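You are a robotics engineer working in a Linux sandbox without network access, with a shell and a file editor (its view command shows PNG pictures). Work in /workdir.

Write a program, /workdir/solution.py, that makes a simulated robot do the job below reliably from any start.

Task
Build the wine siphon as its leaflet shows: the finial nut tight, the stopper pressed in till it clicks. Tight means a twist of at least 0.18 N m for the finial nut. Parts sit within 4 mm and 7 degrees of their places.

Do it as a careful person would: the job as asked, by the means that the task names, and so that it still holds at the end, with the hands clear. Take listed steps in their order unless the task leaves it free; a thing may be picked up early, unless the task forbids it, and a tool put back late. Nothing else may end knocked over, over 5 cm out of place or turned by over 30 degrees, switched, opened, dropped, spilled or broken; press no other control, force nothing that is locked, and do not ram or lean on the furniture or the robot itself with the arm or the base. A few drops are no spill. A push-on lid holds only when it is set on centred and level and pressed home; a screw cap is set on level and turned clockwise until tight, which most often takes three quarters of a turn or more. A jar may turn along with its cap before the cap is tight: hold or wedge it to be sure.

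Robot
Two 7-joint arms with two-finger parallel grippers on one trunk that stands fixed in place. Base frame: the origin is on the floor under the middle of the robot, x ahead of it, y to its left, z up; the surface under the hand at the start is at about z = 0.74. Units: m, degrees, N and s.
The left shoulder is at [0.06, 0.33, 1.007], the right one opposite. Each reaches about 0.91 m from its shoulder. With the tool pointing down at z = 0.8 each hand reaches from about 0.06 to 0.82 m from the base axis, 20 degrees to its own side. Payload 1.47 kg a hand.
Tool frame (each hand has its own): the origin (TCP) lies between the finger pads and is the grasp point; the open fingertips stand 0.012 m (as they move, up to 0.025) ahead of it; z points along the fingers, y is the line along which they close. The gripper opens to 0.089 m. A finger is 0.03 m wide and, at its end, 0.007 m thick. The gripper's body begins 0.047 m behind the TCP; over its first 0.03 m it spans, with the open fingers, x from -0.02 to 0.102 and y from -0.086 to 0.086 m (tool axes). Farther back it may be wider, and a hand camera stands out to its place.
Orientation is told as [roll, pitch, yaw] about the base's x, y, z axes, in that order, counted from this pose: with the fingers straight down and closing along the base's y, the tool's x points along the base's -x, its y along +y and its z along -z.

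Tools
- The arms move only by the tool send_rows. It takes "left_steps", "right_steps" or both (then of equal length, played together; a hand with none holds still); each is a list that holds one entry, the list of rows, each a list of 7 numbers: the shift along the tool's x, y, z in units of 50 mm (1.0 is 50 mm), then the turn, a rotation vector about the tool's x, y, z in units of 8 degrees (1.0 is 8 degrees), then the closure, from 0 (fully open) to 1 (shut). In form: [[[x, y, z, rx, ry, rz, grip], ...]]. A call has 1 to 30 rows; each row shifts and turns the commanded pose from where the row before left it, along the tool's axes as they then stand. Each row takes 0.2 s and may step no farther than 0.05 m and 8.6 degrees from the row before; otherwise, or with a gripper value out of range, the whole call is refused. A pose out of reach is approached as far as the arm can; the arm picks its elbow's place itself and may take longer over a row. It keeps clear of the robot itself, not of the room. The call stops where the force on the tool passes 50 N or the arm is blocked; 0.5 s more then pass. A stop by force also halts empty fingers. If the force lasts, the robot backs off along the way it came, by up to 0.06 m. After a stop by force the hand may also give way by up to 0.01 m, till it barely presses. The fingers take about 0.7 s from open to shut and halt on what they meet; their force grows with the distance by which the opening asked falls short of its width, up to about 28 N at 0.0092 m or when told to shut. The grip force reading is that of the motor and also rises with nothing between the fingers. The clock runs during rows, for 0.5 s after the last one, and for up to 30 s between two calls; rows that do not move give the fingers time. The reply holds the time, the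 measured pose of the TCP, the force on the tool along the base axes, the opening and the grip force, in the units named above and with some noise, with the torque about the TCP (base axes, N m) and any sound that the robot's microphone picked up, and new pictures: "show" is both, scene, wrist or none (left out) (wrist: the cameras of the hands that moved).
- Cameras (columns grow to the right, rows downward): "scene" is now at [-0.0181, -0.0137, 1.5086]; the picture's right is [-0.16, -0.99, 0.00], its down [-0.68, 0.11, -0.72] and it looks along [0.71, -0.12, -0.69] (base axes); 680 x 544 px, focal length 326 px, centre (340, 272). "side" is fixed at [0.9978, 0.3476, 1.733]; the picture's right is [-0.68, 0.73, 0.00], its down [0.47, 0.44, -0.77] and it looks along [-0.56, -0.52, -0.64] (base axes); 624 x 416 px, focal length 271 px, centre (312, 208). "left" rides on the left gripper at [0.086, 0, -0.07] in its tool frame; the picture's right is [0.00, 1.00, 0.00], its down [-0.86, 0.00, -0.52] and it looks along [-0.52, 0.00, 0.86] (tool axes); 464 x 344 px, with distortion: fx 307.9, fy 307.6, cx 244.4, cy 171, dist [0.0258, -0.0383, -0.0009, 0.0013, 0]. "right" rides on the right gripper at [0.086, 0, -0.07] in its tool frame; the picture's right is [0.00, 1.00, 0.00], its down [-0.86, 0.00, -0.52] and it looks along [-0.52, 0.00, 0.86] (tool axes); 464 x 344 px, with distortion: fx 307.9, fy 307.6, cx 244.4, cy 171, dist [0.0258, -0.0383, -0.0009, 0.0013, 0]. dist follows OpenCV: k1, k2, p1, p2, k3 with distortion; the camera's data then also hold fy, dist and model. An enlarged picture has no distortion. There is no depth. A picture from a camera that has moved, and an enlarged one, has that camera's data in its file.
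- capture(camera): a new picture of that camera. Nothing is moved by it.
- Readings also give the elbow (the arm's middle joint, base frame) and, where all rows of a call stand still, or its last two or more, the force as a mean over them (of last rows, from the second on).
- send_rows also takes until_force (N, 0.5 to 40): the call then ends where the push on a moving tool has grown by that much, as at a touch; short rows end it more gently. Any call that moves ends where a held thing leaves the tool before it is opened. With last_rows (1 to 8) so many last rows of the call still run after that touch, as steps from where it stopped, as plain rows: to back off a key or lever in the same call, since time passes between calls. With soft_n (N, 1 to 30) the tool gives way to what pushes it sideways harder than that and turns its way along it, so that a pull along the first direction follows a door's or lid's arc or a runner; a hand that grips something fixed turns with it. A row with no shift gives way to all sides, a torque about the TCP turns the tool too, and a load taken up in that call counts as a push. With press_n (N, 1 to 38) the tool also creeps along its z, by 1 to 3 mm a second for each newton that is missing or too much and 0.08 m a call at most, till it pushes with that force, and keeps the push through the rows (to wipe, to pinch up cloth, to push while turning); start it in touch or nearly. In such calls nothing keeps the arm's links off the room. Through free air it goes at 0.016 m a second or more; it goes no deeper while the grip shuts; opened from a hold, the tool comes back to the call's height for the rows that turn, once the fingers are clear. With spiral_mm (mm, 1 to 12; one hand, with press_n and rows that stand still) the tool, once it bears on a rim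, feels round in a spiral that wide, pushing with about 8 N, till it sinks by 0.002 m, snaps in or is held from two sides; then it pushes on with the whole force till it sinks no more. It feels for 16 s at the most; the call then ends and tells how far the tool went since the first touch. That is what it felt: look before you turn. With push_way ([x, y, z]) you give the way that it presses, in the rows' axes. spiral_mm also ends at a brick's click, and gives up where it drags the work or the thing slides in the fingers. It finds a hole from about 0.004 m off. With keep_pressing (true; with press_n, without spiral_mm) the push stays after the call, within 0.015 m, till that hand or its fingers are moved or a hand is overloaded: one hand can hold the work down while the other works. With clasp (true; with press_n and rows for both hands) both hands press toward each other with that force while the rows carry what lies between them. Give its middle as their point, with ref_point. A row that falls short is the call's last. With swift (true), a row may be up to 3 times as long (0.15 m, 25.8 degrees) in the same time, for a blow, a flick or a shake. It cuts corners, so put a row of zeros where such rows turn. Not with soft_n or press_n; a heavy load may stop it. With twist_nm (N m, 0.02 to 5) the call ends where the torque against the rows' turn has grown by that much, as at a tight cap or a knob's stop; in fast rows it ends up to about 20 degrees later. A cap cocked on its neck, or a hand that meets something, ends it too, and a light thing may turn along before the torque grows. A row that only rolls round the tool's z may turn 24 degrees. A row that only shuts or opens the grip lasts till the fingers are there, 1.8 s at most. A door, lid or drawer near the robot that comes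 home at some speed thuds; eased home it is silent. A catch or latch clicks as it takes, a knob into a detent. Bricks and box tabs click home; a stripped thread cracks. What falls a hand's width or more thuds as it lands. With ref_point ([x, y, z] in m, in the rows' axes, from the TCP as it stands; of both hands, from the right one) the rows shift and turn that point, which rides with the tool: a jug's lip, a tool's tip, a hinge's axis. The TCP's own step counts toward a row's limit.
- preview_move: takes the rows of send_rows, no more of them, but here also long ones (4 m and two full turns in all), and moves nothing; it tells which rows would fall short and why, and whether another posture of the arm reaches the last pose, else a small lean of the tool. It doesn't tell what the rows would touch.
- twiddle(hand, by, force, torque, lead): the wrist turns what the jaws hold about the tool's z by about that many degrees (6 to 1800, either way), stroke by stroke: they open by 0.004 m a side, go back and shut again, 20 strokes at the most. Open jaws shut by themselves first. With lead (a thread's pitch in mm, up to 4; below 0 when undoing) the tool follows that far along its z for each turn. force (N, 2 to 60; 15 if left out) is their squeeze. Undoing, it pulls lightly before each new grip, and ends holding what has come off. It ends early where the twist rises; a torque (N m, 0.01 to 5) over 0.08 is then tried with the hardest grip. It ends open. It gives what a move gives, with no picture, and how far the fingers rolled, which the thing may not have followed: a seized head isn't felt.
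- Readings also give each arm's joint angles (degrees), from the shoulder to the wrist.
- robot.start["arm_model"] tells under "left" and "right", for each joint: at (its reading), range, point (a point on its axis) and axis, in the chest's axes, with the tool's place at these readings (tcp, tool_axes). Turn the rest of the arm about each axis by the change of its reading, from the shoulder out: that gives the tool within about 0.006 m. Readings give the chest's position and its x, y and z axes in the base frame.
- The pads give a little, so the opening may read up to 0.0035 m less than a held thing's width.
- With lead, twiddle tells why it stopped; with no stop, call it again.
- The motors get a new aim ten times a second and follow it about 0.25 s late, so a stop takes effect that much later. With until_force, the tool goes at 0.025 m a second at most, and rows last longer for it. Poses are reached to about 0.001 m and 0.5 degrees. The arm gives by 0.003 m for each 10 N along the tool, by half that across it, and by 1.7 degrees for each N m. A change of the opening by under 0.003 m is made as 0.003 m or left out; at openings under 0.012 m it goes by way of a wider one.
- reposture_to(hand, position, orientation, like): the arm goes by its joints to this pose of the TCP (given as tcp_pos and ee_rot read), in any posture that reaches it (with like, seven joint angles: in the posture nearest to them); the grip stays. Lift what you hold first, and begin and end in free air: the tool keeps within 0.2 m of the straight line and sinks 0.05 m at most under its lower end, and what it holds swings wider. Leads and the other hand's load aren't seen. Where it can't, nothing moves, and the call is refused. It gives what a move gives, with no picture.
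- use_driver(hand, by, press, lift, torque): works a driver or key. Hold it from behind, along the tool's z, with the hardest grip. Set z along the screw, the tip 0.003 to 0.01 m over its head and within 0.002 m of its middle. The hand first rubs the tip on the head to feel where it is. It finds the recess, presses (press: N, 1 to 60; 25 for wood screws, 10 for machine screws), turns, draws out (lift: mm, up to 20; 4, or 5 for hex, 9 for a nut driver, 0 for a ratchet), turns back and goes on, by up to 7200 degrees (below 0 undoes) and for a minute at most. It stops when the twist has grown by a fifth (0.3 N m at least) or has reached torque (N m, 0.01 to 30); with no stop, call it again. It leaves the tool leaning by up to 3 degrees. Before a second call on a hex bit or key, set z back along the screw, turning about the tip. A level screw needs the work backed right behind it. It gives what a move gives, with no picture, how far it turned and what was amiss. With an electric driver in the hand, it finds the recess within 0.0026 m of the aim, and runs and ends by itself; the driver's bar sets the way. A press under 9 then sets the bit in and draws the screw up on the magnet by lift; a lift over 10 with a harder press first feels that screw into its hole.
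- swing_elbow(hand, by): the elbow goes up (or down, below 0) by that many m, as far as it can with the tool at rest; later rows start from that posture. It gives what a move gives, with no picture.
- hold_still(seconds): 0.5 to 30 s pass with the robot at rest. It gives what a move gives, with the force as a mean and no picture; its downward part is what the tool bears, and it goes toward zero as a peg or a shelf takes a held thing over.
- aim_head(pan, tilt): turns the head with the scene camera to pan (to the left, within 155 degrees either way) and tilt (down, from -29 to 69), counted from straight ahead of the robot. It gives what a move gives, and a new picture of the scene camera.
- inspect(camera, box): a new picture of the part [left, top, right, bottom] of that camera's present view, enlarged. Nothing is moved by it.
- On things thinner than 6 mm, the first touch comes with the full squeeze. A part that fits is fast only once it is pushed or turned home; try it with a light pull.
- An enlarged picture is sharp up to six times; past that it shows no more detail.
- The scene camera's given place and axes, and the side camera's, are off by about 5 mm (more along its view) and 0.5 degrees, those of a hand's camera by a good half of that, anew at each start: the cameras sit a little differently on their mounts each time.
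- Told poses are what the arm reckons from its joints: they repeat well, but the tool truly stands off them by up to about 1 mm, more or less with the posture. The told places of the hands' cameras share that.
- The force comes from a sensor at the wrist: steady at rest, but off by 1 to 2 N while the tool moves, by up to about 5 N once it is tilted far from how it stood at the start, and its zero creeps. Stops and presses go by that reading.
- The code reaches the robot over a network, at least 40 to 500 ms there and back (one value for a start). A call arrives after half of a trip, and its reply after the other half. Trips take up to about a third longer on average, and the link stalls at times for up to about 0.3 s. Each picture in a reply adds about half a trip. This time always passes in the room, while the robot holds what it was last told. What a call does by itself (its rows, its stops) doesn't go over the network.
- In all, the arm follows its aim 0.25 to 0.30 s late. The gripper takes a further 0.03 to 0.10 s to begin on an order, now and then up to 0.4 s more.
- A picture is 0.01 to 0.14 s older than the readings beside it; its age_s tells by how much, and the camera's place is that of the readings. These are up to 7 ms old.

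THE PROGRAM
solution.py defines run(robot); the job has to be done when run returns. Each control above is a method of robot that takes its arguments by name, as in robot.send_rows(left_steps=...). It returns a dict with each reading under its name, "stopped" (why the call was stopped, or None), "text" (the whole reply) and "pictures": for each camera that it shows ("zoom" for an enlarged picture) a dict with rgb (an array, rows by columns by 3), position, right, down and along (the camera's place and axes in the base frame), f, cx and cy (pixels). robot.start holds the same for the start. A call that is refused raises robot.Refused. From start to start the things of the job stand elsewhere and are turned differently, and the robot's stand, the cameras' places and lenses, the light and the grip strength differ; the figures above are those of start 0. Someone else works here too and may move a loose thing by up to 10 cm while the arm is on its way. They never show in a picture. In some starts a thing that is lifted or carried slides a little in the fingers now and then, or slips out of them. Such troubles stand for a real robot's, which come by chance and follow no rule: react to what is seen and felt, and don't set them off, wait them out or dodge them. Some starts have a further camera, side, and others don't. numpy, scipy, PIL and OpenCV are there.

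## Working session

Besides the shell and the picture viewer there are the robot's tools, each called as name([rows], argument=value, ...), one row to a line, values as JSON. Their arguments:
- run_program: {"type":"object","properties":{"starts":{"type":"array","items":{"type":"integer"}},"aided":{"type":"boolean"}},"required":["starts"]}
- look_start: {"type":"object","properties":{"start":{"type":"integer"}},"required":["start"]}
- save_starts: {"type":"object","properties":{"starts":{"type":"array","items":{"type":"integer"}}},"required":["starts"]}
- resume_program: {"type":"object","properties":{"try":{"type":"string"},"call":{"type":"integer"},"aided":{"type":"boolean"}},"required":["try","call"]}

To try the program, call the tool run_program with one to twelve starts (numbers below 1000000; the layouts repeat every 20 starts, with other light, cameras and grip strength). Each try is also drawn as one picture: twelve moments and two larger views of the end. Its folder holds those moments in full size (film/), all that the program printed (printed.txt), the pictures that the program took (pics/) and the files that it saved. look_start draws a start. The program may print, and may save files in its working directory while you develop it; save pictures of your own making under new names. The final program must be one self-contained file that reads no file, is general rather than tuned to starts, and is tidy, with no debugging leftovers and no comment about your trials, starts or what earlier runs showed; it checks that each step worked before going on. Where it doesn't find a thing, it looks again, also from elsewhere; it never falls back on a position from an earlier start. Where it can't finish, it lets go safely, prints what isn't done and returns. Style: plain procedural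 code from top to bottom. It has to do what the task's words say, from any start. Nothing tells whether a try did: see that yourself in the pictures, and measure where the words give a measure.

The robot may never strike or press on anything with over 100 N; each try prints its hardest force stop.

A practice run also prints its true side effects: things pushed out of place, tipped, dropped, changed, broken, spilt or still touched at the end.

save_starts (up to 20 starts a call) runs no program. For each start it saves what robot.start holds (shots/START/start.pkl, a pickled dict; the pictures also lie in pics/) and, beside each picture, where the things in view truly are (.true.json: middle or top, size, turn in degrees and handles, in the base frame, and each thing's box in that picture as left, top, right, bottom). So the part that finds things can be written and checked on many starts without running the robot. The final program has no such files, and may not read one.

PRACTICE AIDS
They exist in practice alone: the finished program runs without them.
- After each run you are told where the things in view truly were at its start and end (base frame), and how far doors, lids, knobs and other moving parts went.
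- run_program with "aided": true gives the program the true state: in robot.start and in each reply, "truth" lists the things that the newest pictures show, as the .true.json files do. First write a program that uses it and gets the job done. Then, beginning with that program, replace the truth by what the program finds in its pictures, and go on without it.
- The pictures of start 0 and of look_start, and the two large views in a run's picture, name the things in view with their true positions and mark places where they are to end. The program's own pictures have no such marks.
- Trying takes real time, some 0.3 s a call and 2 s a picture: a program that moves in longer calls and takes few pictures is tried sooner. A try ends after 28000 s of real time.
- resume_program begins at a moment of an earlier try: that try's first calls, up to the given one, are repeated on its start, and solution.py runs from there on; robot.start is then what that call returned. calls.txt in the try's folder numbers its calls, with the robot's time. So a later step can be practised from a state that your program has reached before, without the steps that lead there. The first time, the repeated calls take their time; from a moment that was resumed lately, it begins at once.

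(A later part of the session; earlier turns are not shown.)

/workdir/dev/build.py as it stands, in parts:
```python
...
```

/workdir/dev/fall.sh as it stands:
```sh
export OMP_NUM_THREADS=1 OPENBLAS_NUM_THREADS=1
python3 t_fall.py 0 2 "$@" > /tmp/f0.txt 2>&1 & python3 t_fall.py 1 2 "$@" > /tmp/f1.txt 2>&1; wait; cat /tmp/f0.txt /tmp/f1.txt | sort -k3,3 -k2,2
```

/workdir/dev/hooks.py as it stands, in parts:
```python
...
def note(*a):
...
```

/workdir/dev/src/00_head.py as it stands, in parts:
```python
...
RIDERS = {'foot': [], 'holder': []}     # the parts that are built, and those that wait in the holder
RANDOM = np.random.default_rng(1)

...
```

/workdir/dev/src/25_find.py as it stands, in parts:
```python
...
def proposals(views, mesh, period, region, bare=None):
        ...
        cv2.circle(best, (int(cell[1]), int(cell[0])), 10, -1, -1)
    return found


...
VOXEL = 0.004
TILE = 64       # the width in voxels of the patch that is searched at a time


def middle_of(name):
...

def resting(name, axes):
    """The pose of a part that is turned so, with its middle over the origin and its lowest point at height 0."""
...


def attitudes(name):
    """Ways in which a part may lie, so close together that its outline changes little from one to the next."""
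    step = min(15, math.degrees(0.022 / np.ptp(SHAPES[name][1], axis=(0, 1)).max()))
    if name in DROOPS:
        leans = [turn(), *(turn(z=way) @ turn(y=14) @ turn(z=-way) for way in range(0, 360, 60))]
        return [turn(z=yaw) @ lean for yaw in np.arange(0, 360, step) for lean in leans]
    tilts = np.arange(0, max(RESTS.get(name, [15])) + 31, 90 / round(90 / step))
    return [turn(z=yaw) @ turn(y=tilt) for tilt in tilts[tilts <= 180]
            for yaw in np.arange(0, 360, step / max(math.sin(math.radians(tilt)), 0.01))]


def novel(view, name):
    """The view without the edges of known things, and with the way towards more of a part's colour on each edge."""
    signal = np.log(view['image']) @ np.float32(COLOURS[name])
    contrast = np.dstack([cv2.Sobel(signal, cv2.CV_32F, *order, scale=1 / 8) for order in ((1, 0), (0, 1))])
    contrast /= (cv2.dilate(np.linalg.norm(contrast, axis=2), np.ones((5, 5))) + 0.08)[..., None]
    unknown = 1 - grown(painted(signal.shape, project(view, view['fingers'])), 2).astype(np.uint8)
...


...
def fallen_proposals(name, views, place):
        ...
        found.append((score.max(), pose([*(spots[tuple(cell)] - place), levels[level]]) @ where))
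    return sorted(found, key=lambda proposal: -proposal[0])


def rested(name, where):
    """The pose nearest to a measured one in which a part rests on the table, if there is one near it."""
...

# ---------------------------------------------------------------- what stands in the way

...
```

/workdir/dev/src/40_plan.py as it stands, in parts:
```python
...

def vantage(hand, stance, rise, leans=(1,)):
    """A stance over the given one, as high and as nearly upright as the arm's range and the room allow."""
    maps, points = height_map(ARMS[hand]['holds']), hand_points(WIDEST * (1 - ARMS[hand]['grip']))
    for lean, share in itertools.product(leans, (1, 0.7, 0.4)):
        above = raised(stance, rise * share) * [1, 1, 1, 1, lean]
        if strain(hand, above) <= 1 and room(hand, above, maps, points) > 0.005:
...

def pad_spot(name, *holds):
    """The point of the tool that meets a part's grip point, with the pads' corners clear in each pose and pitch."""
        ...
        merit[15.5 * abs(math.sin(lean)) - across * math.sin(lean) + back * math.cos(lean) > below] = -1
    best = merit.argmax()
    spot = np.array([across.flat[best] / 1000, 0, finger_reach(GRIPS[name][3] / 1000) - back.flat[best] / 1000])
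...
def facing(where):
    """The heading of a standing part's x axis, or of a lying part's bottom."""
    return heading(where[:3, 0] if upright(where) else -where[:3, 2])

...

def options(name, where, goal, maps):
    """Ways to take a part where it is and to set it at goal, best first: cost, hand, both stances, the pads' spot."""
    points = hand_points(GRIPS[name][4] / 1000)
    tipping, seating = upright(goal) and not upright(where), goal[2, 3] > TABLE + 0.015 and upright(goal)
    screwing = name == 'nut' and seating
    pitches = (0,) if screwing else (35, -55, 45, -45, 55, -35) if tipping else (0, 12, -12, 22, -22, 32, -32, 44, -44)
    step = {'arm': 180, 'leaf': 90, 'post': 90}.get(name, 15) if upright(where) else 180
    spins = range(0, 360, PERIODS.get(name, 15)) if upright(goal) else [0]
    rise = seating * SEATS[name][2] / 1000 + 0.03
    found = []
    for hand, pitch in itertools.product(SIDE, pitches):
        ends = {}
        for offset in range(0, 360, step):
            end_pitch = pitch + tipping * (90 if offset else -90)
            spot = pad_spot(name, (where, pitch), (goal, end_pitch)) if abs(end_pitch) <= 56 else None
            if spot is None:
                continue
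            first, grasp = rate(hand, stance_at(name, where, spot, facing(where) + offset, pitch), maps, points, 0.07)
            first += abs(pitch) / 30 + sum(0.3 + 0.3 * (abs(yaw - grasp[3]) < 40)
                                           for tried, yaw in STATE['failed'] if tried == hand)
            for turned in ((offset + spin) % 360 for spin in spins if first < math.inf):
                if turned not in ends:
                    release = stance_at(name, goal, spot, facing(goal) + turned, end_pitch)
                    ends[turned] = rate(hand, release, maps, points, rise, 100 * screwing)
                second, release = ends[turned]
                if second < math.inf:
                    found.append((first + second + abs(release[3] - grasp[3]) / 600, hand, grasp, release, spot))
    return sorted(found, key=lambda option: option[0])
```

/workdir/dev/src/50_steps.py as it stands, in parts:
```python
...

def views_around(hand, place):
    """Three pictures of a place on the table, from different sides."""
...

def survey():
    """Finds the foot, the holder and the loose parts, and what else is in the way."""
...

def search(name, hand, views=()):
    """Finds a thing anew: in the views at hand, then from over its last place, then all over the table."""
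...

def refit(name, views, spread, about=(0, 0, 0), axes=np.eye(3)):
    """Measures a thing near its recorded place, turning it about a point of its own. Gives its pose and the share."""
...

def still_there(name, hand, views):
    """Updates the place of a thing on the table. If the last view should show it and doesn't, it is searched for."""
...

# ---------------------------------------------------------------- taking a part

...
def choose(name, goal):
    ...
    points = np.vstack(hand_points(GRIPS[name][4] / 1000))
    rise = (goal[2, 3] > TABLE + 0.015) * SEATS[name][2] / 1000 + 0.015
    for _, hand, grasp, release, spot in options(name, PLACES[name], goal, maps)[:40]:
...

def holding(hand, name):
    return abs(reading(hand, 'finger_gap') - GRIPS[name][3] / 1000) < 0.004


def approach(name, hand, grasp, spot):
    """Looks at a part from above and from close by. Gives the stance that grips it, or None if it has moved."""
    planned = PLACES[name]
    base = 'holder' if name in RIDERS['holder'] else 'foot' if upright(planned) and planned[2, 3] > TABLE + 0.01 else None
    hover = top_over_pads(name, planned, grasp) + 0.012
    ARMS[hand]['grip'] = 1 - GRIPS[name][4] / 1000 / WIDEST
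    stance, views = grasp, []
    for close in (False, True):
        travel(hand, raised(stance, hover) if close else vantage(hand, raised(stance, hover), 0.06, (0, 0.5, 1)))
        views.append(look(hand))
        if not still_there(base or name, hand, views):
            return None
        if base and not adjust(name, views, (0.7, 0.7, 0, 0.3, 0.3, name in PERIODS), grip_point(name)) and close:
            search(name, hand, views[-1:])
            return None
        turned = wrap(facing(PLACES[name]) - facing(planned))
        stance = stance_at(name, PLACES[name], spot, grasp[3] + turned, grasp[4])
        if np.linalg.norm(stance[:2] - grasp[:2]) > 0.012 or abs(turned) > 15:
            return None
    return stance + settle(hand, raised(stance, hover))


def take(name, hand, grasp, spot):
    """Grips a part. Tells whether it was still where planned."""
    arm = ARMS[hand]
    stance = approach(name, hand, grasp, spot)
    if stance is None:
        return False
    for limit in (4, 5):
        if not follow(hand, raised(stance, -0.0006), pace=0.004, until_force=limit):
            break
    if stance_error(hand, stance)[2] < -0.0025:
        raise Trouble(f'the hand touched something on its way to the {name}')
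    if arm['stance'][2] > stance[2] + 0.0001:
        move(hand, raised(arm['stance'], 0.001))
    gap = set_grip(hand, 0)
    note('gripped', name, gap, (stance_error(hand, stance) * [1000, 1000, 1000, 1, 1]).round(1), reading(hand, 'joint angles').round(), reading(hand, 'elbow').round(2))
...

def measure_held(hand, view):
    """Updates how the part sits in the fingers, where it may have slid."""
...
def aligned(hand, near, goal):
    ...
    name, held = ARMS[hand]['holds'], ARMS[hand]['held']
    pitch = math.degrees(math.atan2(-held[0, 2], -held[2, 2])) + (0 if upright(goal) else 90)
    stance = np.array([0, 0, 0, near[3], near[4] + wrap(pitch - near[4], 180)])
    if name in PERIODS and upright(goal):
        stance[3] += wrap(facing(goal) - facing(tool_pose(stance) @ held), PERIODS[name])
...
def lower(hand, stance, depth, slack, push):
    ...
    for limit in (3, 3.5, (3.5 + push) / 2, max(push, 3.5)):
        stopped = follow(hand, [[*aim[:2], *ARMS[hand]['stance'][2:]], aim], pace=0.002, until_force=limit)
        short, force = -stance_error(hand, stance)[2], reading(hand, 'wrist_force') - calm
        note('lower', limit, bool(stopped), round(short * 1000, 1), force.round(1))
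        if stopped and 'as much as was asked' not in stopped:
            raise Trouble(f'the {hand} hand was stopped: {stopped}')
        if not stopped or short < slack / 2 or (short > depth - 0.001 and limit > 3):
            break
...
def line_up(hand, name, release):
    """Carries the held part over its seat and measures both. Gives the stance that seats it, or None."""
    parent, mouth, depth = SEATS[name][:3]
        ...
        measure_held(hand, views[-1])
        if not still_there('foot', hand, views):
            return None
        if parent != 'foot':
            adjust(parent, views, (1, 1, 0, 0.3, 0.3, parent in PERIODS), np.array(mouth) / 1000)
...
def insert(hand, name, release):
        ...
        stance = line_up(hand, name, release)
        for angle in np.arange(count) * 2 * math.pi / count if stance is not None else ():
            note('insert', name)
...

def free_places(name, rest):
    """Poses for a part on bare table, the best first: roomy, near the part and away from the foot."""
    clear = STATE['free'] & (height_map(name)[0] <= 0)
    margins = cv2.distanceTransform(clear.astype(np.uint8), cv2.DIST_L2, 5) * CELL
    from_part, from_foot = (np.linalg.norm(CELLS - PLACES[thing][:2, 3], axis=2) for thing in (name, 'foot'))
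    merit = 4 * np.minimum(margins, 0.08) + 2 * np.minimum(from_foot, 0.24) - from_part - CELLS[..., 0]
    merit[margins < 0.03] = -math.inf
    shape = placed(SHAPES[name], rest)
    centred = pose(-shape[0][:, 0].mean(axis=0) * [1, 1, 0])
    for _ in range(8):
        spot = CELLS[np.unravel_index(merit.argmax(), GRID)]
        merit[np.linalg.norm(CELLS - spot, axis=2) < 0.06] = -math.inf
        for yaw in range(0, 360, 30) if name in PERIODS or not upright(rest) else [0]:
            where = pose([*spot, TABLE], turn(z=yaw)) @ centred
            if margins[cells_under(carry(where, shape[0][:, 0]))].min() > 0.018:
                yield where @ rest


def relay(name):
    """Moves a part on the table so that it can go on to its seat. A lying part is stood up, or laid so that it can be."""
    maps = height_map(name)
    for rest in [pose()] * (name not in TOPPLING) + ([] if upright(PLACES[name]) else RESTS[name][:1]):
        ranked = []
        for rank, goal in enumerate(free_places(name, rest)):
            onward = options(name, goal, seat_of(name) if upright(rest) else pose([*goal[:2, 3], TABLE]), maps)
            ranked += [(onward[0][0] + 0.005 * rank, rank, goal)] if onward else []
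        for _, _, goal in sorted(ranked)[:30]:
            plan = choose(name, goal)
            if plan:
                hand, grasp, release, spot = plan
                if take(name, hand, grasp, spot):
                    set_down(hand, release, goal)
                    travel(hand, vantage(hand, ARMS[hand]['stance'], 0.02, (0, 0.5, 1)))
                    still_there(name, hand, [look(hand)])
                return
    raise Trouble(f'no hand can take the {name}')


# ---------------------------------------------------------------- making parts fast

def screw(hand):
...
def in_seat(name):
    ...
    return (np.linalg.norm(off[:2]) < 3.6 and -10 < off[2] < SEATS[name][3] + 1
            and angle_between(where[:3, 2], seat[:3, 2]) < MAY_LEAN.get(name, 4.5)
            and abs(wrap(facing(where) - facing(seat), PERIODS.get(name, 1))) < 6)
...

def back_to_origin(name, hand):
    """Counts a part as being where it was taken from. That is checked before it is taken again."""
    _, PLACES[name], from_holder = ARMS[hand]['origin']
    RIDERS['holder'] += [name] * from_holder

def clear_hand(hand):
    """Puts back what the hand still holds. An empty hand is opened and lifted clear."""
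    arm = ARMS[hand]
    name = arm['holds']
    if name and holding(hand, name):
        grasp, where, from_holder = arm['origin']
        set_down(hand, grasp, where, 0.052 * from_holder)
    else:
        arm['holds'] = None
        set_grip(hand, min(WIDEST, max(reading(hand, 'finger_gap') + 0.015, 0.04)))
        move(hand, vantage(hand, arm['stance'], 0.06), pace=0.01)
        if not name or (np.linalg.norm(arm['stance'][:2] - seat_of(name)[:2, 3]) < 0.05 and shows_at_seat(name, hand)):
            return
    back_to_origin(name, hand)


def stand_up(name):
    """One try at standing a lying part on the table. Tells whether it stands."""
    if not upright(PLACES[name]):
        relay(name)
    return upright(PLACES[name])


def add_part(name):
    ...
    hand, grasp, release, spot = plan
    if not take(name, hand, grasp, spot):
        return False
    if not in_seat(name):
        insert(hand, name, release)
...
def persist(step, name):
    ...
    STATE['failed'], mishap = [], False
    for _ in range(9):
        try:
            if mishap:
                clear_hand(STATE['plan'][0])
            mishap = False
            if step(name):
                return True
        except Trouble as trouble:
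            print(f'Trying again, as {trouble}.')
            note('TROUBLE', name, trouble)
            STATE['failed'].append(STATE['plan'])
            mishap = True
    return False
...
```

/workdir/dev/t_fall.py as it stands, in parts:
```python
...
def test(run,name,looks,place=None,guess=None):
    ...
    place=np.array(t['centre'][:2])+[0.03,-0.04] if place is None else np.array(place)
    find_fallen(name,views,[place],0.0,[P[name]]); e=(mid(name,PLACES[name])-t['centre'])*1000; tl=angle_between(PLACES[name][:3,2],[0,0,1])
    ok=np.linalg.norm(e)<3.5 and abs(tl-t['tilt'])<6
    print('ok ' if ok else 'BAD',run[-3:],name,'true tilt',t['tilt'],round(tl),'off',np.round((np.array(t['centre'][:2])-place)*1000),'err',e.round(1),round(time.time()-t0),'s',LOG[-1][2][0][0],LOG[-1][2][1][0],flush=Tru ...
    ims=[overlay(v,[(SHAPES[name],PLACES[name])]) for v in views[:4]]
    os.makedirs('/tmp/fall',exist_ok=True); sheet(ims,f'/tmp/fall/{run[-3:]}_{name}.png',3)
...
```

```bash
cd /workdir/dev; cp -r src keep/src_020; python3 - <<'E'
def sub(f,*pairs):
    s=open('src/'+f).read()
    for a,b in pairs:
        assert s.count(a)==1,(f,a,s.count(a))
        s=s.replace(a,b)
    open('src/'+f,'w').write(s)
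def block(f,start,end,new):
    s=open('src/'+f).read(); a=s.index(start); b=s.index(end,a) if end else len(s)
    open('src/'+f,'w').write(s[:a]+new+s[b:])

sub('00_head.py',("RANDOM = np","LOST = set()    # the things that are no longer where they were seen\nRANDOM = np"))
sub('25_find.py',("TILE = 64       # the width in voxels of the patch that is searched at a time\n",
"TILE = 64       # the width in voxels of the patch that is searched at a time\nTILES = list(itertools.product((0.4, 0.62, 0.8), np.arange(-0.66, 0.7, 0.22)))\n"))
block('25_find.py','def rested(','# ---------------------------------------------------------------- what stands in the way','''def rested(name, where, heights):
    """A measured pose brought to rest on what lies under it, in a stable attitude if it is near one."""
    axis, corners = where[:3, 2], SHAPES[name][0][:, 0]
    tilt = min([0, *RESTS.get(name, ())], key=lambda rest: abs(rest - angle_between(axis, [0, 0, 1])))
    righting = Rotation.align_vectors([(turn(z=heading(axis)) @ turn(y=tilt))[:, 2]], [axis])[0].as_matrix()
    for axes in (righting @ where[:3, :3], where[:3, :3]):
        calm = pose(centre_of(name, where) - axes @ middle_of(name), axes)
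        calm[2, 3] -= clearance(heights, carry(calm, corners))
        if abs(carry(calm, corners) - carry(where, corners)).max() < 0.007:
            return calm
    return where


def fit_fallen(name, views, where, spreads):
    """Measures a part near a pose. Gives how well it shows there, and its pose."""
    near, others = best_views(views, placed(SHAPES[name], where)), [mesh[1] for mesh in scenery(name)]
    for spread in spreads:
        where, merit = fit(near, SHAPES[name], where, spread, others, pose(centre_of(name, where)), size=0.007)
    for view in near:
        points, weights = silhouette(view, placed(SHAPES[name], where), 0.002, others)
        if len(points):
            fields = read_off(evidence(view, 0.5), project(view, points)[None]).view(np.complex64)
            merit += (fields * weights).real.sum() / len(near)
    return merit, where


def find_fallen(name, views, places, guesses=()):
    """Searches the views for a part at the guessed poses and, however it lies, near the places. Records its pose."""
    views, heights = [novel(view, name) for view in views], cv2.erode(known_heights(name), disc(1))
    proposed, results = [], []
    for guess in guesses:
        merit, where = fit_fallen(name, views, guess, [(1.5, 1.5, 0.5, 1, 1, 3)])
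        results.append((merit + 0.25, where))
    for place in places:
        near = best_views(views, placed(SHAPES[name], pose([*place, TABLE])), 3)
        proposed += fallen_proposals(name, near, place)[:14] if near else []
    for _, guess in sorted(proposed, key=lambda proposal: -proposal[0])[:28]:
        merit, where = fit_fallen(name, views, guess, [(3, 3, 4, 6, 6, 6), (1, 1, 2, 3, 3, 3)])
        corners = carry(where, SHAPES[name][0][:, 0])
        buried = np.mean(corners[:, 2] < TABLE + heights[cells_under(corners)] - 0.005)
        results.append((merit - buried, rested(name, where, heights)))
    merit, where = max(results, key=lambda result: result[0], default=(0, None))
    note('fallen', name, [(round(float(r[0]), 2), centre_of(name, r[1]).round(3).tolist(), round(angle_between(r[1][:3, 2], [0, 0, 1]))) for r in sorted(results, key=lambda r: -r[0])[:2]], [round(float(r[0]), 2) for r in results[:len(guesses)]])
    if merit > 0.7:
        PLACES[name] = where
        unlist(name)
    return merit > 0.7


''')
sub('25_find.py',('''def resting(name, axes):''','''def centre_of(name, where):
    return carry(where, middle_of(name))


def resting(name, axes):'''))

# ---- planning
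block('40_plan.py','def pad_spot(','    best = merit.argmax()','''def on_end(where):
    return abs(where[2, 2]) > 0.7


def on_table(where):
    return where[2, 3] < TABLE + 0.003 or not upright(where)


def leans(where, yaw):
    """How far a part's axis leans along a heading, and how far across it."""
    along, across, up = where[:3, 2] @ turn(z=yaw)
    return math.degrees(math.atan2(along, up)), math.degrees(math.asin(min(1, abs(across))))


def pad_spot(name, *holds):
    """The point of the tool that meets a part's grip point, with the pads' corners clear in each pose and pitch."""
    across, back = np.meshgrid(np.arange(-11, 11.1, 0.5), np.arange(0, 14, 0.25))
    merit = np.minimum(back, 0.35 * (15.5 - abs(across))) + 0.01 * back
    for where, pitch in holds:
        below, lean = GRIPS[name][1] - GRIPS[name][2], math.radians(pitch)
        if on_table(where) and name not in DROOPS:
            below = (carry(where, grip_point(name))[2] - TABLE) * 1000 - 2.5
        merit[15.5 * abs(math.sin(lean)) - across * math.sin(lean) + back * math.cos(lean) > below] = -1
''')
sub('40_plan.py',("return heading(where[:3, 0] if upright(where) else -where[:3, 2])","return heading(where[:3, 0] if on_end(where) else -where[:3, 2])"),
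 ("def vantage(hand, stance, rise, leans=(1,)):","def vantage(hand, stance, rise, tilts=(1,)):"),
 ("for lean, share in itertools.product(leans, (1, 0.7, 0.4)):\n        above = raised(stance, rise * share) * [1, 1, 1, 1, lean]","for tilt, share in itertools.product(tilts, (1, 0.7, 0.4)):\n        above = raised(stance, rise * share) * [1, 1, 1, 1, tilt]"))
block('40_plan.py','def options(',None,'''def options(name, where, goal, maps):
    """Ways to take a part where it is and to set it at goal, best first: cost, hand, both stances, the pads' spot."""
    points, screwing = hand_points(GRIPS[name][4] / 1000), name == 'nut' and not on_table(goal)
    step = {'arm': 180, 'leaf': 90, 'post': 90}.get(name, 15) if on_end(where) else 180
    rise = 0.03 + (0 if on_table(goal) else SEATS[name][2] / 1000)
    found, ends = [], {}
    for hand, offset, extra in itertools.product(SIDE, range(0, 360, step), (0, 11, -11, 22, -22, 33, -33, 44, -44)):
        along, across = leans(where, facing(where) + offset)
        tipping = 4 * round(wrap(along - leans(goal, facing(goal) + offset)[0]) / 4)
        pitch = extra - tipping / (1 if screwing else 2)
        if across > (20 if name in PERIODS else 8) or max(abs(pitch), abs(pitch + tipping)) > 57 or (screwing and extra):
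            continue
        spot = pad_spot(name, (where, pitch), (goal, pitch + tipping))
        if spot is None:
            continue
        first, grasp = rate(hand, stance_at(name, where, spot, facing(where) + offset, pitch), maps, points, 0.07)
        first += abs(pitch) / 30 + across / 20
        first += sum(0.3 + 0.3 * (abs(yaw - grasp[3]) < 40) for tried, yaw in STATE['failed'] if tried == hand)
        for spin in range(0, 360, PERIODS.get(name, 15) if upright(goal) else 360) if first < math.inf else ():
            key = hand, (offset + spin) % 360, pitch + tipping, *spot
            if key not in ends:
                release = stance_at(name, goal, spot, facing(goal) + offset + spin, pitch + tipping)
                ends[key] = rate(hand, release, maps, points, rise, 100 * screwing)
            second, release = ends[key]
            if second < math.inf:
                found.append((first + second + abs(release[3] - grasp[3]) / 600, hand, grasp, release, spot))
    return sorted(found, key=lambda option: option[0])
''')

# ---- steps
block('50_steps.py','def views_around(','def survey','''def views_around(place):
    """Three pictures of a place on the table, from different sides."""
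    hand, other = ('left', 'right') if place[1] > 0 else ('right', 'left')
    park(other)
    ARMS[hand]['grip'] = 0.0
    maps, points, views = height_map(), moving_points(hand), []
    for turned in (0, 55, 110):
        stance = lookout(hand, *place, TABLE + 0.25) + [0, 0, 0, SIDE[hand] * turned, 0]
        reach = place - 0.04 * turn(z=stance[3])[:2, 0] - shoulder(hand)[:2]
        stance[:2] = shoulder(hand)[:2] + reach * np.clip(np.linalg.norm(reach), 0.25, 0.62) / np.linalg.norm(reach)
        travel(hand, raised(stance, lacking(hand, stance, maps, points)))
        views.append(look(hand))
    return views


''')
block('50_steps.py','def search(','def refit','''def spotted(name, views, places):
    """Searches the views for a thing. A part may also have dropped into its seat, or back into the holder."""
    if name in RIDERS:
        return find(name, views, bare_wood(views), least=0.4)
    slots = [PLACES['holder'] @ IN_HOLDER[name]] if name in IN_HOLDER else []
    seats = [seat_of(name) @ DROOPS.get(name, pose())] if SEATS[name][0] in ('foot', *RIDERS['foot']) else []
    if not find_fallen(name, views, places, slots + seats):
        return False
    RIDERS['holder'] += [name for slot in slots if abs(slot - PLACES[name])[:3, 3].max() < 0.005]
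    return True


def search(name):
    """Finds a lost thing: around its last place, or else around the likeliest one on the whole table."""
    for spots in (None, *LOOKOUTS):
        if spots and not spotted(name, overview(spots), TILES):
            continue
        for _ in range(3):
            place = centre_of(name, PLACES[name])[:2]
            if not spotted(name, views_around(place), [place]):
                break
            if np.linalg.norm(centre_of(name, PLACES[name])[:2] - place) < 0.045:
                return
    raise Trouble(f'the {name} is not to be seen')


def miss(name):
    LOST.add(name)
    raise Trouble(f'the {name} is not where it should be')


''')
block('50_steps.py','def still_there(','# ---------------------------------------------------------------- taking a part','''def confirm(name, views):
    """Updates the place of a thing on the table. It is missed if the last view should show it and doesn't."""
    outline, _ = outline_points(placed(SHAPES[name], PLACES[name]), views[-1]['camera'][:3, 3], 0.003, [])
    if name in RIDERS and in_frame(views[-1], project(views[-1], outline)).mean() < 0.3:
        return
    keyed = name in PERIODS or not on_end(PLACES[name])
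    spread = np.array([3, 3, 0, 0, 0, keyed * 0.25 / abs(SHAPES[name][1]).max()])
    about = grip_point(name) if name in GRIPS else (0, 0, 0)
    where, share = refit(name, views[-1:], spread, about)
    if share < SEEN:
        miss(name)
    if len(views) > 1:
        joint, joint_share = refit(name, views, spread / 2, about)
        where = joint if joint_share > 0.8 * share else where
    record(name, where)


''')
sub('50_steps.py',("rise = (goal[2, 3] > TABLE + 0.015) * SEATS[name][2] / 1000 + 0.015","rise = 0.015 + (0 if on_table(goal) else SEATS[name][2] / 1000)"))
block('50_steps.py','def holding(','def measure_held','''def holding(hand, name):
    return 0.6 < reading(hand, 'finger_gap') * 1000 / GRIPS[name][3] < 1.45


def approach(name, hand, grasp, spot):
    """Looks at a part from above and from close by. Gives the stance that grips it."""
    planned = PLACES[name]
    seated = np.linalg.norm(planned[:3, 3] - seat_of(name)[:3, 3]) < 0.015
    base = 'holder' if name in RIDERS['holder'] else 'foot' if seated else None
    hover = top_over_pads(name, planned, grasp) + 0.012
    ARMS[hand]['grip'] = 1 - GRIPS[name][4] / 1000 / WIDEST
    stance, views = grasp, []
    for close in (False, True):
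        travel(hand, raised(stance, hover) if close else vantage(hand, raised(stance, hover), 0.06, (0, 0.5, 1)))
        views.append(look(hand))
        confirm(base or name, views)
        if base and not adjust(name, views, (0.7, 0.7, 0, 0.3, 0.3, name in PERIODS), grip_point(name)) and close:
            miss(name)
        turned = wrap(facing(PLACES[name]) - facing(planned))
        stance = stance_at(name, PLACES[name], spot, grasp[3] + turned, grasp[4])
        if np.linalg.norm(stance[:2] - grasp[:2]) > 0.012 or abs(turned) > 15:
            raise Trouble(f'the {name} has moved')
    return stance + settle(hand, raised(stance, hover))


def feel(hand, way, pace, limit):
    """A slow move that ends at a touch. Tells whether there was one."""
    stopped = follow(hand, way, pace, until_force=limit)
    if stopped and 'as much as was asked' not in stopped:
        raise Trouble(f'the {hand} hand was stopped: {stopped}')
    return bool(stopped)


def take(name, hand, grasp, spot):
    """Grips a part, and notes how it sits in the fingers."""
    arm = ARMS[hand]
    stance = approach(name, hand, grasp, spot)
    for limit in (4, 5):
        if not feel(hand, raised(stance, -0.0006), 0.004, limit):
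            break
    if stance_error(hand, stance)[2] < -0.0025:
        raise Trouble(f'the hand touched something on its way to the {name}')
    if arm['stance'][2] > stance[2] + 0.0001:
        move(hand, raised(arm['stance'], 0.001))
    gap = set_grip(hand, 0)
    note('gripped', name, gap, (stance_error(hand, stance) * [1000, 1000, 1000, 1, 1]).round(1), reading(hand, 'joint angles').round(), reading(hand, 'elbow').round(2))
    if abs(gap * 1000 - GRIPS[name][3]) > 4:
        LOST.add(name)
        raise Trouble(f'the fingers closed to {gap * 1000:.0f} mm on the {name}')
    # The pads centre the part, turn its axis into their plane and lie flat on its faces.
    axes = tool_pose(stance)[:3, :3].T @ PLACES[name][:3, :3]
    across = turn(z=heading(axes[1]) - wrap(heading(axes[1]), 90) * (name in PERIODS))[:, 0]
    held = pose(axes=axes @ Rotation.align_vectors([axes[1]], [across])[0].as_matrix())
    middle = carry(np.linalg.inv(measured_pose(hand)) @ PLACES[name], grip_point(name))
    held[:3, 3] = middle * [1, 0, 1] - carry(held, grip_point(name))
    arm.update(holds=name, held=held, taken=held, origin=(stance, PLACES[name], name in RIDERS['holder']))
    unlist(name)


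''')
sub('50_steps.py',('''    pitch = math.degrees(math.atan2(-held[0, 2], -held[2, 2])) + (0 if upright(goal) else 90)
    stance = np.array([0, 0, 0, near[3], near[4] + wrap(pitch - near[4], 180)])
''','''    stance = np.array([0, 0, 0, near[3], wrap(leans(tool_pose(np.zeros(5)) @ held, 0)[0] - leans(goal, near[3])[0])])
'''),
('''        stopped = follow(hand, [[*aim[:2], *ARMS[hand]['stance'][2:]], aim], pace=0.002, until_force=limit)
''','''        touched = feel(hand, [[*aim[:2], *ARMS[hand]['stance'][2:]], aim], 0.002, limit)
'''),("bool(stopped), round(short","touched, round(short"),
('''        if stopped and 'as much as was asked' not in stopped:
            raise Trouble(f'the {hand} hand was stopped: {stopped}')
        if not stopped or short''','''        if not touched or short'''),
("Gives the stance that seats it, or None.","Gives the stance that seats it."),
('''        if not still_there('foot', hand, views):
            return None
''','''        confirm('foot', views)
'''),
(" / count if stance is not None else ():"," / count:"))
block('50_steps.py','def free_places(','# ---------------------------------------------------------------- making parts fast','''def free_places(name, rest):
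    """Poses for a part on bare table, the best first: roomy, near the part and away from the foot."""
    clear = STATE['free'] & (height_map(name)[0] <= 0)
    margins = cv2.distanceTransform(clear.astype(np.uint8), cv2.DIST_L2, 5) * CELL
    from_part, from_foot = (np.linalg.norm(CELLS - PLACES[thing][:2, 3], axis=2) for thing in (name, 'foot'))
    merit = 4 * np.minimum(margins, 0.09) + 2 * np.minimum(from_foot, 0.24) - from_part - CELLS[..., 0]
    merit[margins < 0.03] = -math.inf
    for _ in range(8):
        spot = CELLS[np.unravel_index(merit.argmax(), GRID)]
        merit[np.linalg.norm(CELLS - spot, axis=2) < 0.06] = -math.inf
        for yaw in range(0, 360, 30) if name in PERIODS or not upright(rest) else [0]:
            where = pose([*spot, TABLE], turn(z=yaw)) @ rest
            if margins[cells_under(carry(where, SHAPES[name][0][:, 0]))].min() > 0.018:
                yield where


def drag(name):
    """Slides a part that no hand can take towards bare table, under the shut fingertips."""
    maps, points, corners = height_map(name), hand_points(0), carry(PLACES[name], SHAPES[name][0][:, 0])
    crowding = cv2.GaussianBlur(((maps[0] > 0) | ~STATE['free']).astype(np.float32), (0, 0), 12)
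    way = min((0.045 * turn(z=yaw)[:, 0] for yaw in range(0, 360, 15)),
              key=lambda way: sum(crowding[cells_under(corners + way * share)].mean() for share in (0.3, 1)))
    tops = corners[corners[:, 2] > corners[:, 2].max() - 0.002]
    tip = tops[np.linalg.norm(tops - tops.mean(axis=0), axis=1).argmin()] + [0, 0, finger_reach(0)]
    ways = []
    for hand, yaw, aside in itertools.product(SIDE, range(0, 360, 15), (0, 0.008, -0.008)):
        cost, stance = rate(hand, np.array([*(tip + aside * turn(z=yaw)[:, 0]), yaw, 0]), maps, points, 0.05)
        ways.append((cost + abs(aside) * 30 + rate(hand, stance + [*way, 0, 0], maps, points, 0.05)[0], hand, stance))
    cost, hand, stance = min(ways, key=lambda option: option[0])
    if cost == math.inf:
        raise Trouble(f'no hand can reach the {name}')
    STATE['plan'] = hand, stance[3]
    note('drag', name, hand, stance.round(3), way.round(3))
    park('left' if hand == 'right' else 'right')
    ARMS[hand]['grip'] = 1.0
    travel(hand, raised(stance, 0.02))
    LOST.add(name)
    if feel(hand, raised(stance, -0.008), 0.002, 3):
        follow(hand, ARMS[hand]['stance'] + [*way, 0, 0], pace=0.003, press_n=5)
        adopt_measured(hand)
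    move(hand, raised(ARMS[hand]['stance'], 0.04), pace=0.01)


def relay(name):
    """Moves a part on the table so that it can go on to its seat: stood up if it can stand, or else laid down."""
    maps = height_map(name)
    for tilt in [0] * (name not in TOPPLING) + RESTS.get(name, [])[:1]:
        ranked = []
        for rank, goal in enumerate(free_places(name, resting(name, turn(y=tilt)))):
            after = seat_of(name) if tilt == 0 or name in TOPPLING else pose([*goal[:2, 3], TABLE])
            ranked += [(option[0] + 0.005 * rank, rank, goal) for option in options(name, goal, after, maps)[:1]]
        for _, _, goal in sorted(ranked)[:30]:
            plan = choose(name, goal)
            if plan:
                hand, grasp, release, spot = plan
                take(name, hand, grasp, spot)
                set_down(hand, release, goal)
                travel(hand, vantage(hand, ARMS[hand]['stance'], 0.02, (0, 0.5, 1)))
                confirm(name, [look(hand)])
                return
    drag(name)


''')
block('50_steps.py','def back_to_origin(','def stand_up','''def clear_hand(hand):
    """Puts back what the hand still holds. An empty hand is lifted clear, and what has left it counts as lost."""
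    arm = ARMS[hand]
    name = arm['holds']
    if name and holding(hand, name):
        grasp, where, from_holder = arm['origin']
        set_down(hand, grasp, where, 0.052 * from_holder)
        RIDERS['holder'] += [name] * from_holder
        return
    if name:
        PLACES[name], arm['holds'] = measured_pose(hand) @ arm['held'], None
        LOST.add(name)
    if reading(hand, 'finger_gap') > 0.004:
        set_grip(hand, min(WIDEST, reading(hand, 'finger_gap') + 0.015))
    follow(hand, vantage(hand, arm['stance'], 0.06), pace=0.01)
    adopt_measured(hand)
    if name and np.linalg.norm(arm['stance'][:2] - seat_of(name)[:2, 3]) < 0.03:
        set_grip(hand, WIDEST)
        if shows_at_seat(name, hand):
            LOST.remove(name)


''')
sub('50_steps.py',('''    if not take(name, hand, grasp, spot):
        return False
    if not in_seat''','''    take(name, hand, grasp, spot)
    if not in_seat'''),
('''        back_to_origin(name, hand)
        return False
''','''        miss(name)
'''),
('''    for _ in range(9):
        try:''','''    for _ in range(12):
        try:'''),
('''            mishap = False
            if step''','''            mishap = False
            for thing in sorted(LOST):
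                search(thing)
                LOST.remove(thing)
            if step'''))
E
python3 build.py; grep -n "still_there\|back_to_origin" src/*.py hooks.py; cat t_plan.py
```

```text
1740 lines
exec(open('/workdir/dev/common.py').read())
def note(*a): pass
def park(h): ARMS[h]['stance']=lookout(h,0.33,0.42*SIDE[h],TABLE+0.32)
def in_reach(h,s): return True
def reading(h,n): return np.zeros(7)
out=[]
def take(name,hand,g,spot): out.append(f'[{name} {hand[0]}{g[4]:.0f}:{g[3]:.0f}'); return True
def set_down(hand,r,goal): PLACES[cur]=goal; out.append(f'>{r[3]:.0f},{r[4]:.0f}@{goal[0,3]:.2f},{goal[1,3]:.2f}]')
def travel(*a): pass
def look(h): pass
def still_there(*a): pass
for f in sorted(sum((glob.glob(f'/workdir/runs/{a}*/world2.pkl') for a in sys.argv[1:]),[])):
    fresh(); P,STATE['foreign'],STATE['free'],STATE['wood']=pickle.load(open(f,'rb')); PLACES.update(P); STATE['failed']=[]
    for h in SIDE: ARMS[h].update(holds=None,grip=0); park(h)
    out.clear(); t=time.time(); cur='nut'
    try:
        for _ in range(3): stand_up('nut')
    except Trouble as e: out.append('NUTUP-FAIL')
    for cur in SEATS:
        try:
            for _ in range(3):
                plan=choose(cur,seat_of(cur))
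                if plan: break
                relay(cur)
            hand,g,r,spot=plan; out.append(f'{cur} {hand[0]}{g[4]:.0f}')
        except Trouble as e: out.append(cur+' FAIL')
        PLACES[cur]=seat_of(cur); RIDERS['foot'].append(cur)
    print(f.split('/')[-2][-3:],' '.join(out),round(time.time()-t),flush=True)
```

```bash
cd /workdir/dev; cat > ed.py <<'E'
def sub(f,*pairs):
    s=open('/workdir/dev/src/'+f).read()
    for a,b in pairs:
        assert s.count(a)==1,(f,a,s.count(a))
        s=s.replace(a,b)
    open('/workdir/dev/src/'+f,'w').write(s)
def block(f,start,end,new):
    s=open('/workdir/dev/src/'+f).read(); a=s.index(start); b=s.index(end,a) if end else len(s)
    open('/workdir/dev/src/'+f,'w').write(s[:a]+new+s[b:])
E
python3 - <<'E'
from ed import *
sub('50_steps.py',("""        LOST.add(name)
        raise Trouble(f'the fingers closed""","""        raise Trouble(f'the fingers closed"""),
("""            raise Trouble(f'the {name} has moved')""","""            miss(name)"""),
("""                clear_hand(STATE['plan'][0])
""","""                clear_hand(STATE['plan'][0])
                STATE['failed'] += [] if LOST else [STATE['plan']]
"""),("""            STATE['failed'].append(STATE['plan'])
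""",""),
("""    if cost == math.inf:
        raise Trouble(f'no hand can reach the {name}')""","""    if cost == math.inf or name in RIDERS['holder'] or corners[:, 2].min() > TABLE + 0.022:
        raise Trouble(f'no hand can take the {name}')"""))
s=open('t_fall.py').read()
s=s.replace("find_fallen(name,views,[place],0.0,[P[name]]);","found=find_fallen(name,views,[place],[P[name]]*(name in IN_HOLDER));")
s=s.replace("LOG[-1][2][0][0],LOG[-1][2][1][0]","found,LOG[-1][2][0][0],LOG[-1][3]")
s=s.replace("    ims=[overlay","    os.makedirs('/tmp/fall',exist_ok=True)\n    if ok: pickle.dump(PLACES[name],open(f'/tmp/fall/{run[-3:]}_{name}.pkl','wb'))\n    ims=[overlay")
open('t_fall.py','w').write(s)
s=open('t_plan.py').read().replace('still_there','confirm').replace("def look(h)","def drag(n): raise Trouble('drag')\ndef look(h)")
open('t_plan.py','w').write(s)
E
export MALLOC_MMAP_THRESHOLD_=1000000000 MALLOC_TRIM_THRESHOLD_=1000000000; time bash fall.sh dish post tube stopper 101nut 102nut 100nut 102cup 104cup 105cup 106cup 107cup 109cup 110cup 100cup 104flask 110flask 112flask 100flask 109cork 102leaf 112leaf 105arm
```

```text
ok  105 arm true tilt 0 0 off [-9.  1.] err [0.2 0.5 0. ] 17 s True 1.44 []
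ok  109 cork true tilt 4 0 off [1. 1.] err [-0.2  0.6  1. ] 7 s True 1.28 []
ok  100 cup true tilt 0 0 off [ 5. -3.] err [0.2 0.  2.8] 10 s True 1.24 []
ok  102 cup true tilt 85 85 off [-17. -63.] err [ 0.4 -1.6 -0. ] 16 s True 1.68 []
ok  104 cup true tilt 85 85 off [ 41. -15.] err [ 2.3  0.1 -0. ] 12 s True 1.66 []
ok  105 cup true tilt 85 85 off [16. 42.] err [ 1.3  1.9 -0. ] 7 s True 1.56 []
ok  106 cup true tilt 85 85 off [-8. 59.] err [ 1.4  1.  -0.1] 11 s True 1.73 []
ok  107 cup true tilt 85 85 off [-18. -40.] err [-0.5 -1.8 -0. ] 13 s True 1.74 []
ok  109 cup true tilt 85 85 off [63. 41.] err [ 0.4  0.4 -0. ] 10 s True 1.46 []
ok  110 cup true tilt 85 85 off [ 1. 61.] err [-0.9  2.3 -0. ] 9 s True 1.65 []
ok  101 dish true tilt 0 0 off [-9.  4.] err [-1.4 -0.2  0. ] 6 s True 0.92 []
ok  102 dish true tilt 0 0 off [-1. -1.] err [ 0.7 -0.4  0. ] 6 s True 0.94 []
ok  104 dish true tilt 0 0 off [2. 5.] err [ 0.3 -0.2  0. ] 8 s True 1.11 []
ok  108 dish true tilt 20 20 off [3. 8.] err [ 1.4  0.9 -0.6] 8 s True 1.06 []
ok  109 dish true tilt 0 0 off [0. 2.] err [ 0.3 -0.1  0. ] 8 s True 0.95 []
BAD 100 dish true tilt 0 15 off [1. 2.] err [-1.3  1.1 -1.5] 5 s True 1.02 []
BAD 105 dish true tilt 3 13 off [-21.  32.] err [-1.4  1.1  4.2] 7 s True 0.97 []
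BAD 106 dish true tilt 5 13 off [-3.  3.] err [ 1.6 -1.6 -3.5] 6 s True 0.96 []
BAD 107 dish true tilt 4 9 off [-3.  4.] err [-2.1 -0.3 -6.3] 7 s True 0.8 []
BAD 110 dish true tilt 0 13 off [-4. -1.] err [-2.3 -0.9 -2.7] 6 s True 0.88 []
ok  100 flask true tilt 0 1 off [4. 7.] err [-0.3  1.1 -0.5] 27 s True 1.3 [1.3]
ok  112 flask true tilt 62 62 off [-90.  -8.] err [-1.7 -0.4 -0.8] 22 s True 0.81 [0.43]
BAD 104 flask true tilt 66 67 off [-56. -34.] err [-0.8 -1.9 -6.8] 30 s True 0.81 [0.4]
BAD 110 flask true tilt 63 0 off [35. 12.] err [-34.9 -12.2 185.3] 18 s False 0.66 [0.35]
ok  102 leaf true tilt 0 0 off [-1.  7.] err [ 0.5 -0.3  0. ] 12 s True 1.29 []
ok  112 leaf true tilt 0 0 off [18. -2.] err [ 1.4 -1.   0. ] 9 s True 1.39 []
ok  100 nut true tilt 90 90 off [-1. -6.] err [-0.4  0.1 -0.8] 6 s True 1.44 []
ok  101 nut true tilt 70 70 off [25. -3.] err [0.3 0.2 0.3] 6 s True 1.45 []
ok  102 nut true tilt 71 70 off [-40.  28.] err [ 0.5 -0.6  0.4] 6 s True 1.4 []
ok  101 post true tilt 103 103 off [  3. -67.] err [-0.6  2.5 -1.7] 34 s True 0.84 [0.31]
ok  102 post true tilt 90 90 off [ 2. 50.] err [ 0.1 -1.4  0.5] 18 s True 1.05 [0.39]
ok  104 post true tilt 0 0 off [-4. -1.] err [ 0.8  0.2 -0.5] 12 s True 0.98 [0.37]
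ok  108 post true tilt 0 0 off [2. 4.] err [ 0.5 -0.6 -0.5] 20 s True 1.68 [1.68]
ok  109 post true tilt 0 0 off [2. 3.] err [-0.8  0.3 -0.5] 15 s True 1.24 [0.34]
BAD 100 post true tilt 57 57 off [ 5. 56.] err [  2.5 -26.3 -25.8] 15 s True 0.79 [0.24]
BAD 103 post true tilt 90 71 off [-140.    9.] err [11.7 -2.8  7. ] 21 s True 0.95 [0.43]
BAD 105 post true tilt 29 30 off [ 7. 12.] err [ 5.4  1.9 -0.7] 11 s True 1.26 [0.39]
BAD 106 post true tilt 103 102 off [ -9. -59.] err [14.5 28.5 -6. ] 9 s True 1.38 [0.31]
BAD 107 post true tilt 90 104 off [ 41. -71.] err [-2.8 -5.8  9.7] 24 s True 1.04 [0.35]
BAD 110 post true tilt 90 0 off [ 24. -73.] err [-24.5  72.8 127.1] 22 s False 0.62 [0.38]
BAD 112 post true tilt 90 80 off [ -4. -24.] err [-54.1  25.5 -50.9] 10 s True 0.8 [0.32]
BAD 102 stopper true tilt 180 0 off [ 62. 152.] err [ -62.2 -151.7  219.1] 11 s False 0.52 [0.52]
BAD 104 stopper true tilt 92 0 off [-183.  296.] err [ 183.  -295.8  275.8] 13 s False 0.47 [0.47]
BAD 107 stopper true tilt 119 18 off [41.  9.] err [ 4.3  0.2 -2.1] 11 s True 1.3 [0.44]
BAD 109 stopper true tilt 180 176 off [-141.   83.] err [146.    5.4  17.8] 12 s True 0.76 [0.46]
ok  100 tube true tilt 86 86 off [-67.  -7.] err [-1.   0.3  1. ] 13 s True 1.05 [0.3]
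ok  103 tube true tilt 0 0 off [2. 7.] err [0.6 1.2 0.6] 15 s True 1.2 [1.2]
ok  104 tube true tilt 29 29 off [ 5. 13.] err [ 0.5 -0.1 -1.5] 13 s True 0.9 [0.51]
ok  105 tube true tilt 0 1 off [8. 8.] err [0.8 0.7 0.3] 4 s True 0.95 [0.95]
ok  106 tube true tilt 0 1 off [6. 7.] err [ 0.2  0.2 -0.3] 14 s True 1.22 [1.22]
ok  107 tube true tilt 73 73 off [-11. -59.] err [ 0.6 -0.9  0.6] 13 s True 1.03 [0.39]
ok  108 tube true tilt 0 0 off [1. 6.] err [-0.   0.9 -0.6] 10 s True 0.88 [0.88]
ok  109 tube true tilt 0 0 off [-0.  8.] err [-0.3  0.3  0.1] 11 s True 1.19 [1.19]
BAD 101 tube true tilt 32 32 off [0. 9.] err [-0.9  0.3  4.6] 15 s True 0.95 [0.47]
BAD 102 tube true tilt 0 19 off [ 0. -3.] err [11.7  5.1 -0.1] 12 s True 1.14 [0.4]
BAD 110 tube true tilt 86 86 off [134. -31.] err [-30.6  70.6  -2. ] 7 s True 0.71 [0.4]
BAD 112 tube true tilt 69 68 off [ 1. 27.] err [-0.4  0.3  5. ] 8 s True 1.28 [0.5]
real	6m21.985s
user	11m40.573s
sys	0m1.660s
```

```bash
cd /workdir/dev; python3 - <<'E'
from ed import *
block('25_find.py','def attitudes(','def novel(','''def attitudes(name):
    """Ways in which a part may lie, so close together that its outline changes little from one to the next."""
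    step = min(15, math.degrees(0.022 / np.ptp(SHAPES[name][1], axis=(0, 1)).max()))
    if name in DROOPS:
        slants = [turn(), *(turn(z=way) @ turn(y=14) @ turn(z=-way) for way in range(0, 360, 60))]
        return [turn(z=yaw) @ slant for yaw in np.arange(0, 360, step) for slant in slants]
    tilts = [*RESTS[name], *np.arange(step, min(RESTS[name][-1] + 31, 170), step)]
    return [turn(z=yaw) @ turn(y=tilt) for tilt in tilts
            for yaw in np.arange(0, 360, step / max(math.sin(math.radians(tilt)), 0.01))]


def tilt_of(where):
    return angle_between(where[:3, 2], [0, 0, 1])


''')
block('25_find.py','def rested(','def fit_fallen(','')
block('25_find.py','def find_fallen(','# ---------------------------------------------------------------- what stands in the way','''def find_fallen(name, views, places, guesses=()):
    """Searches the views for a part at the guessed poses and, however it lies, near the places. Records its pose."""
    views, heights, proposed = [novel(view, name) for view in views], known_heights(name), []
    for place in places:
        near = best_views(views, placed(SHAPES[name], pose([*place, TABLE])), 3)
        proposed += fallen_proposals(name, near, place) if near else []
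    proposed = [where for _, where in sorted(proposed, key=lambda proposal: -proposal[0])]
    stable = [where for where in proposed if round(tilt_of(where)) in RESTS[name]]
    results = [(merit + 0.25, where) for guess in guesses
               for merit, where in [fit_fallen(name, views, guess, [(1.5, 1.5, 0.5, 1, 1, 3)])]]
    for starts, bonus, spreads in ((stable[:8], 0.15, [(3, 3, 1.5, 0.3, 0.3, 6), (1, 1, 1, 0.3, 0.3, 2)]),
                                   (proposed[:16], 0, [(3, 3, 4, 6, 6, 6), (1, 1, 2, 3, 3, 3)])):
        for merit, where in (fit_fallen(name, views, start, spreads) for start in starts):
            corners = carry(where, SHAPES[name][0][:, 0])
            buried = np.mean(corners[:, 2] < TABLE + heights[cells_under(corners)] - 0.005)
            over = corners[:, 2].min() - TABLE
            results.append((merit + bonus - 2 * max(0, buried - 0.15), pose([0, 0, -over * (over < 0.002)]) @ where))
    merit, where = max(results, key=lambda result: result[0], default=(0, None))
    note('fallen', name, [(round(float(r[0]), 2), centre_of(name, r[1]).round(3).tolist(), round(tilt_of(r[1]))) for r in sorted(results, key=lambda r: -r[0])[:2]], [round(float(r[0]), 2) for r in results[:len(guesses)]])
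    if merit > 0.75:
        PLACES[name] = where
        unlist(name)
    return merit > 0.75


''')
sub('25_find.py',("    return sorted(found, key=lambda proposal: -proposal[0])\n","    return found\n"))
block('10_shapes.py','RESTS =','TOPPLING',"""RESTS = {'dish': [0], 'cup': [0, 85], 'post': [0, 90], 'arm': [0], 'leaf': [0], 'nut': [0, 70, 90], 'cork': [0],
         'flask': [0, 63], 'tube': [0, 86], 'stopper': [0, 90, 180]}      # the tilts at which a part comes to rest
""")
sub('50_steps.py',("for tilt in [0] * (name not in TOPPLING) + RESTS.get(name, [])[:1]:","for tilt in RESTS[name][name in TOPPLING:2]:"),
 ("and angle_between(where[:3, 2], seat[:3, 2]) < MAY_LEAN.get(name, 4.5)","and tilt_of(where) < MAY_LEAN.get(name, 4.5)"))
sub('10_shapes.py',("'nut': [0, 70, 90]","'nut': [0, 90, 70]"))
sub('25_find.py',("min(RESTS[name][-1] + 31, 170)","min(max(RESTS[name]) + 31, 170)"))
E
export MALLOC_MMAP_THRESHOLD_=1000000000 MALLOC_TRIM_THRESHOLD_=1000000000; time bash fall.sh dish 107post 110post 103post 101post 101tube 104tube 112tube 107stopper 109stopper 101nut 104cup 104flask 110flask 112flask 109cork 102leaf
```

```text
ok  109 cork true tilt 4 1 off [1. 1.] err [-0.4  0.3 -2. ] 4 s True 1.39 []
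ok  104 cup true tilt 85 85 off [ 41. -15.] err [2.4 0.1 0.2] 11 s True 1.81 []
ok  100 dish true tilt 0 0 off [1. 2.] err [-0.  -0.2  0. ] 5 s True 1.12 []
ok  101 dish true tilt 0 0 off [-9.  4.] err [-1.3  0.4  0.1] 6 s True 1.0 []
ok  102 dish true tilt 0 0 off [-1. -1.] err [ 0.7 -0.4  0.2] 6 s True 1.09 []
ok  104 dish true tilt 0 0 off [2. 5.] err [ 0.3 -0.2  0.1] 6 s True 1.26 []
ok  105 dish true tilt 3 0 off [-21.  32.] err [-0.1  0.2 -1.8] 5 s True 1.02 []
ok  106 dish true tilt 5 1 off [-3.  3.] err [ 1.7 -0.1 -1.1] 4 s True 1.13 []
ok  109 dish true tilt 0 0 off [0. 2.] err [ 0.3 -0.1  0. ] 5 s True 1.09 []
ok  110 dish true tilt 0 0 off [-4. -1.] err [-0.3 -0.2  0.1] 6 s True 1.0 []
BAD 107 dish true tilt 4 9 off [-3.  4.] err [-2.1 -0.3 -6.5] 5 s True 0.87 []
BAD 108 dish true tilt 20 0 off [3. 8.] err [ 1.1  0.5 -9.9] 5 s True 1.21 []
ok  104 flask true tilt 66 63 off [-56. -34.] err [-0.6 -2.9  0.4] 17 s True 0.98 [0.39]
ok  110 flask true tilt 63 63 off [35. 12.] err [-1.3  1.5  0.8] 18 s True 0.82 [0.35]
ok  112 flask true tilt 62 63 off [-90.  -8.] err [-1.6 -0.5  0.1] 25 s True 0.96 [0.42]
ok  102 leaf true tilt 0 0 off [-1.  7.] err [ 0.6 -0.3 -0.2] 10 s True 1.43 []
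ok  101 nut true tilt 70 70 off [25. -3.] err [0.3 0.3 0.5] 7 s True 1.57 []
ok  101 post true tilt 103 102 off [  3. -67.] err [-0.7  2.4  2.1] 22 s True 0.84 [0.31]
BAD 103 post true tilt 90 90 off [-140.    9.] err [ 32.8 -10.4   0.6] 19 s True 1.04 [0.43]
BAD 107 post true tilt 90 90 off [ 41. -71.] err [-0.7 -2.9 -1.9] 17 s True 1.15 [0.36]
BAD 110 post true tilt 90 90 off [ 24. -73.] err [ -0.2   1.3 -15.9] 19 s True 0.76 [0.4]
BAD 107 stopper true tilt 119 54 off [41.  9.] err [ 6.2 -0.  -3.1] 11 s True 1.28 [0.44]
BAD 109 stopper true tilt 180 0 off [-141.   83.] err [141.4 -83.5 209.1] 10 s False 0.74 [0.46]
ok  101 tube true tilt 32 32 off [0. 9.] err [-0.9  0.2  0.4] 12 s True 0.94 [0.47]
ok  104 tube true tilt 29 29 off [ 5. 13.] err [ 0.5 -0.1 -1.5] 13 s True 0.94 [0.51]
ok  112 tube true tilt 69 68 off [ 1. 27.] err [-0.4  0.3 -0.3] 11 s True 1.28 [0.5]
real	2m22.772s
user	4m38.297s
sys	0m0.903s
```

```bash
cd /tmp/fall; python3 -c "
import cv2,numpy as np
fs='108_dish 110_post 107_dish'.split()
cv2.imwrite('/tmp/a.png',cv2.resize(np.vstack([cv2.imread(f+'.png') for f in fs]),None,fx=1.3,fy=1.3))"
```

```text
(no output)
```

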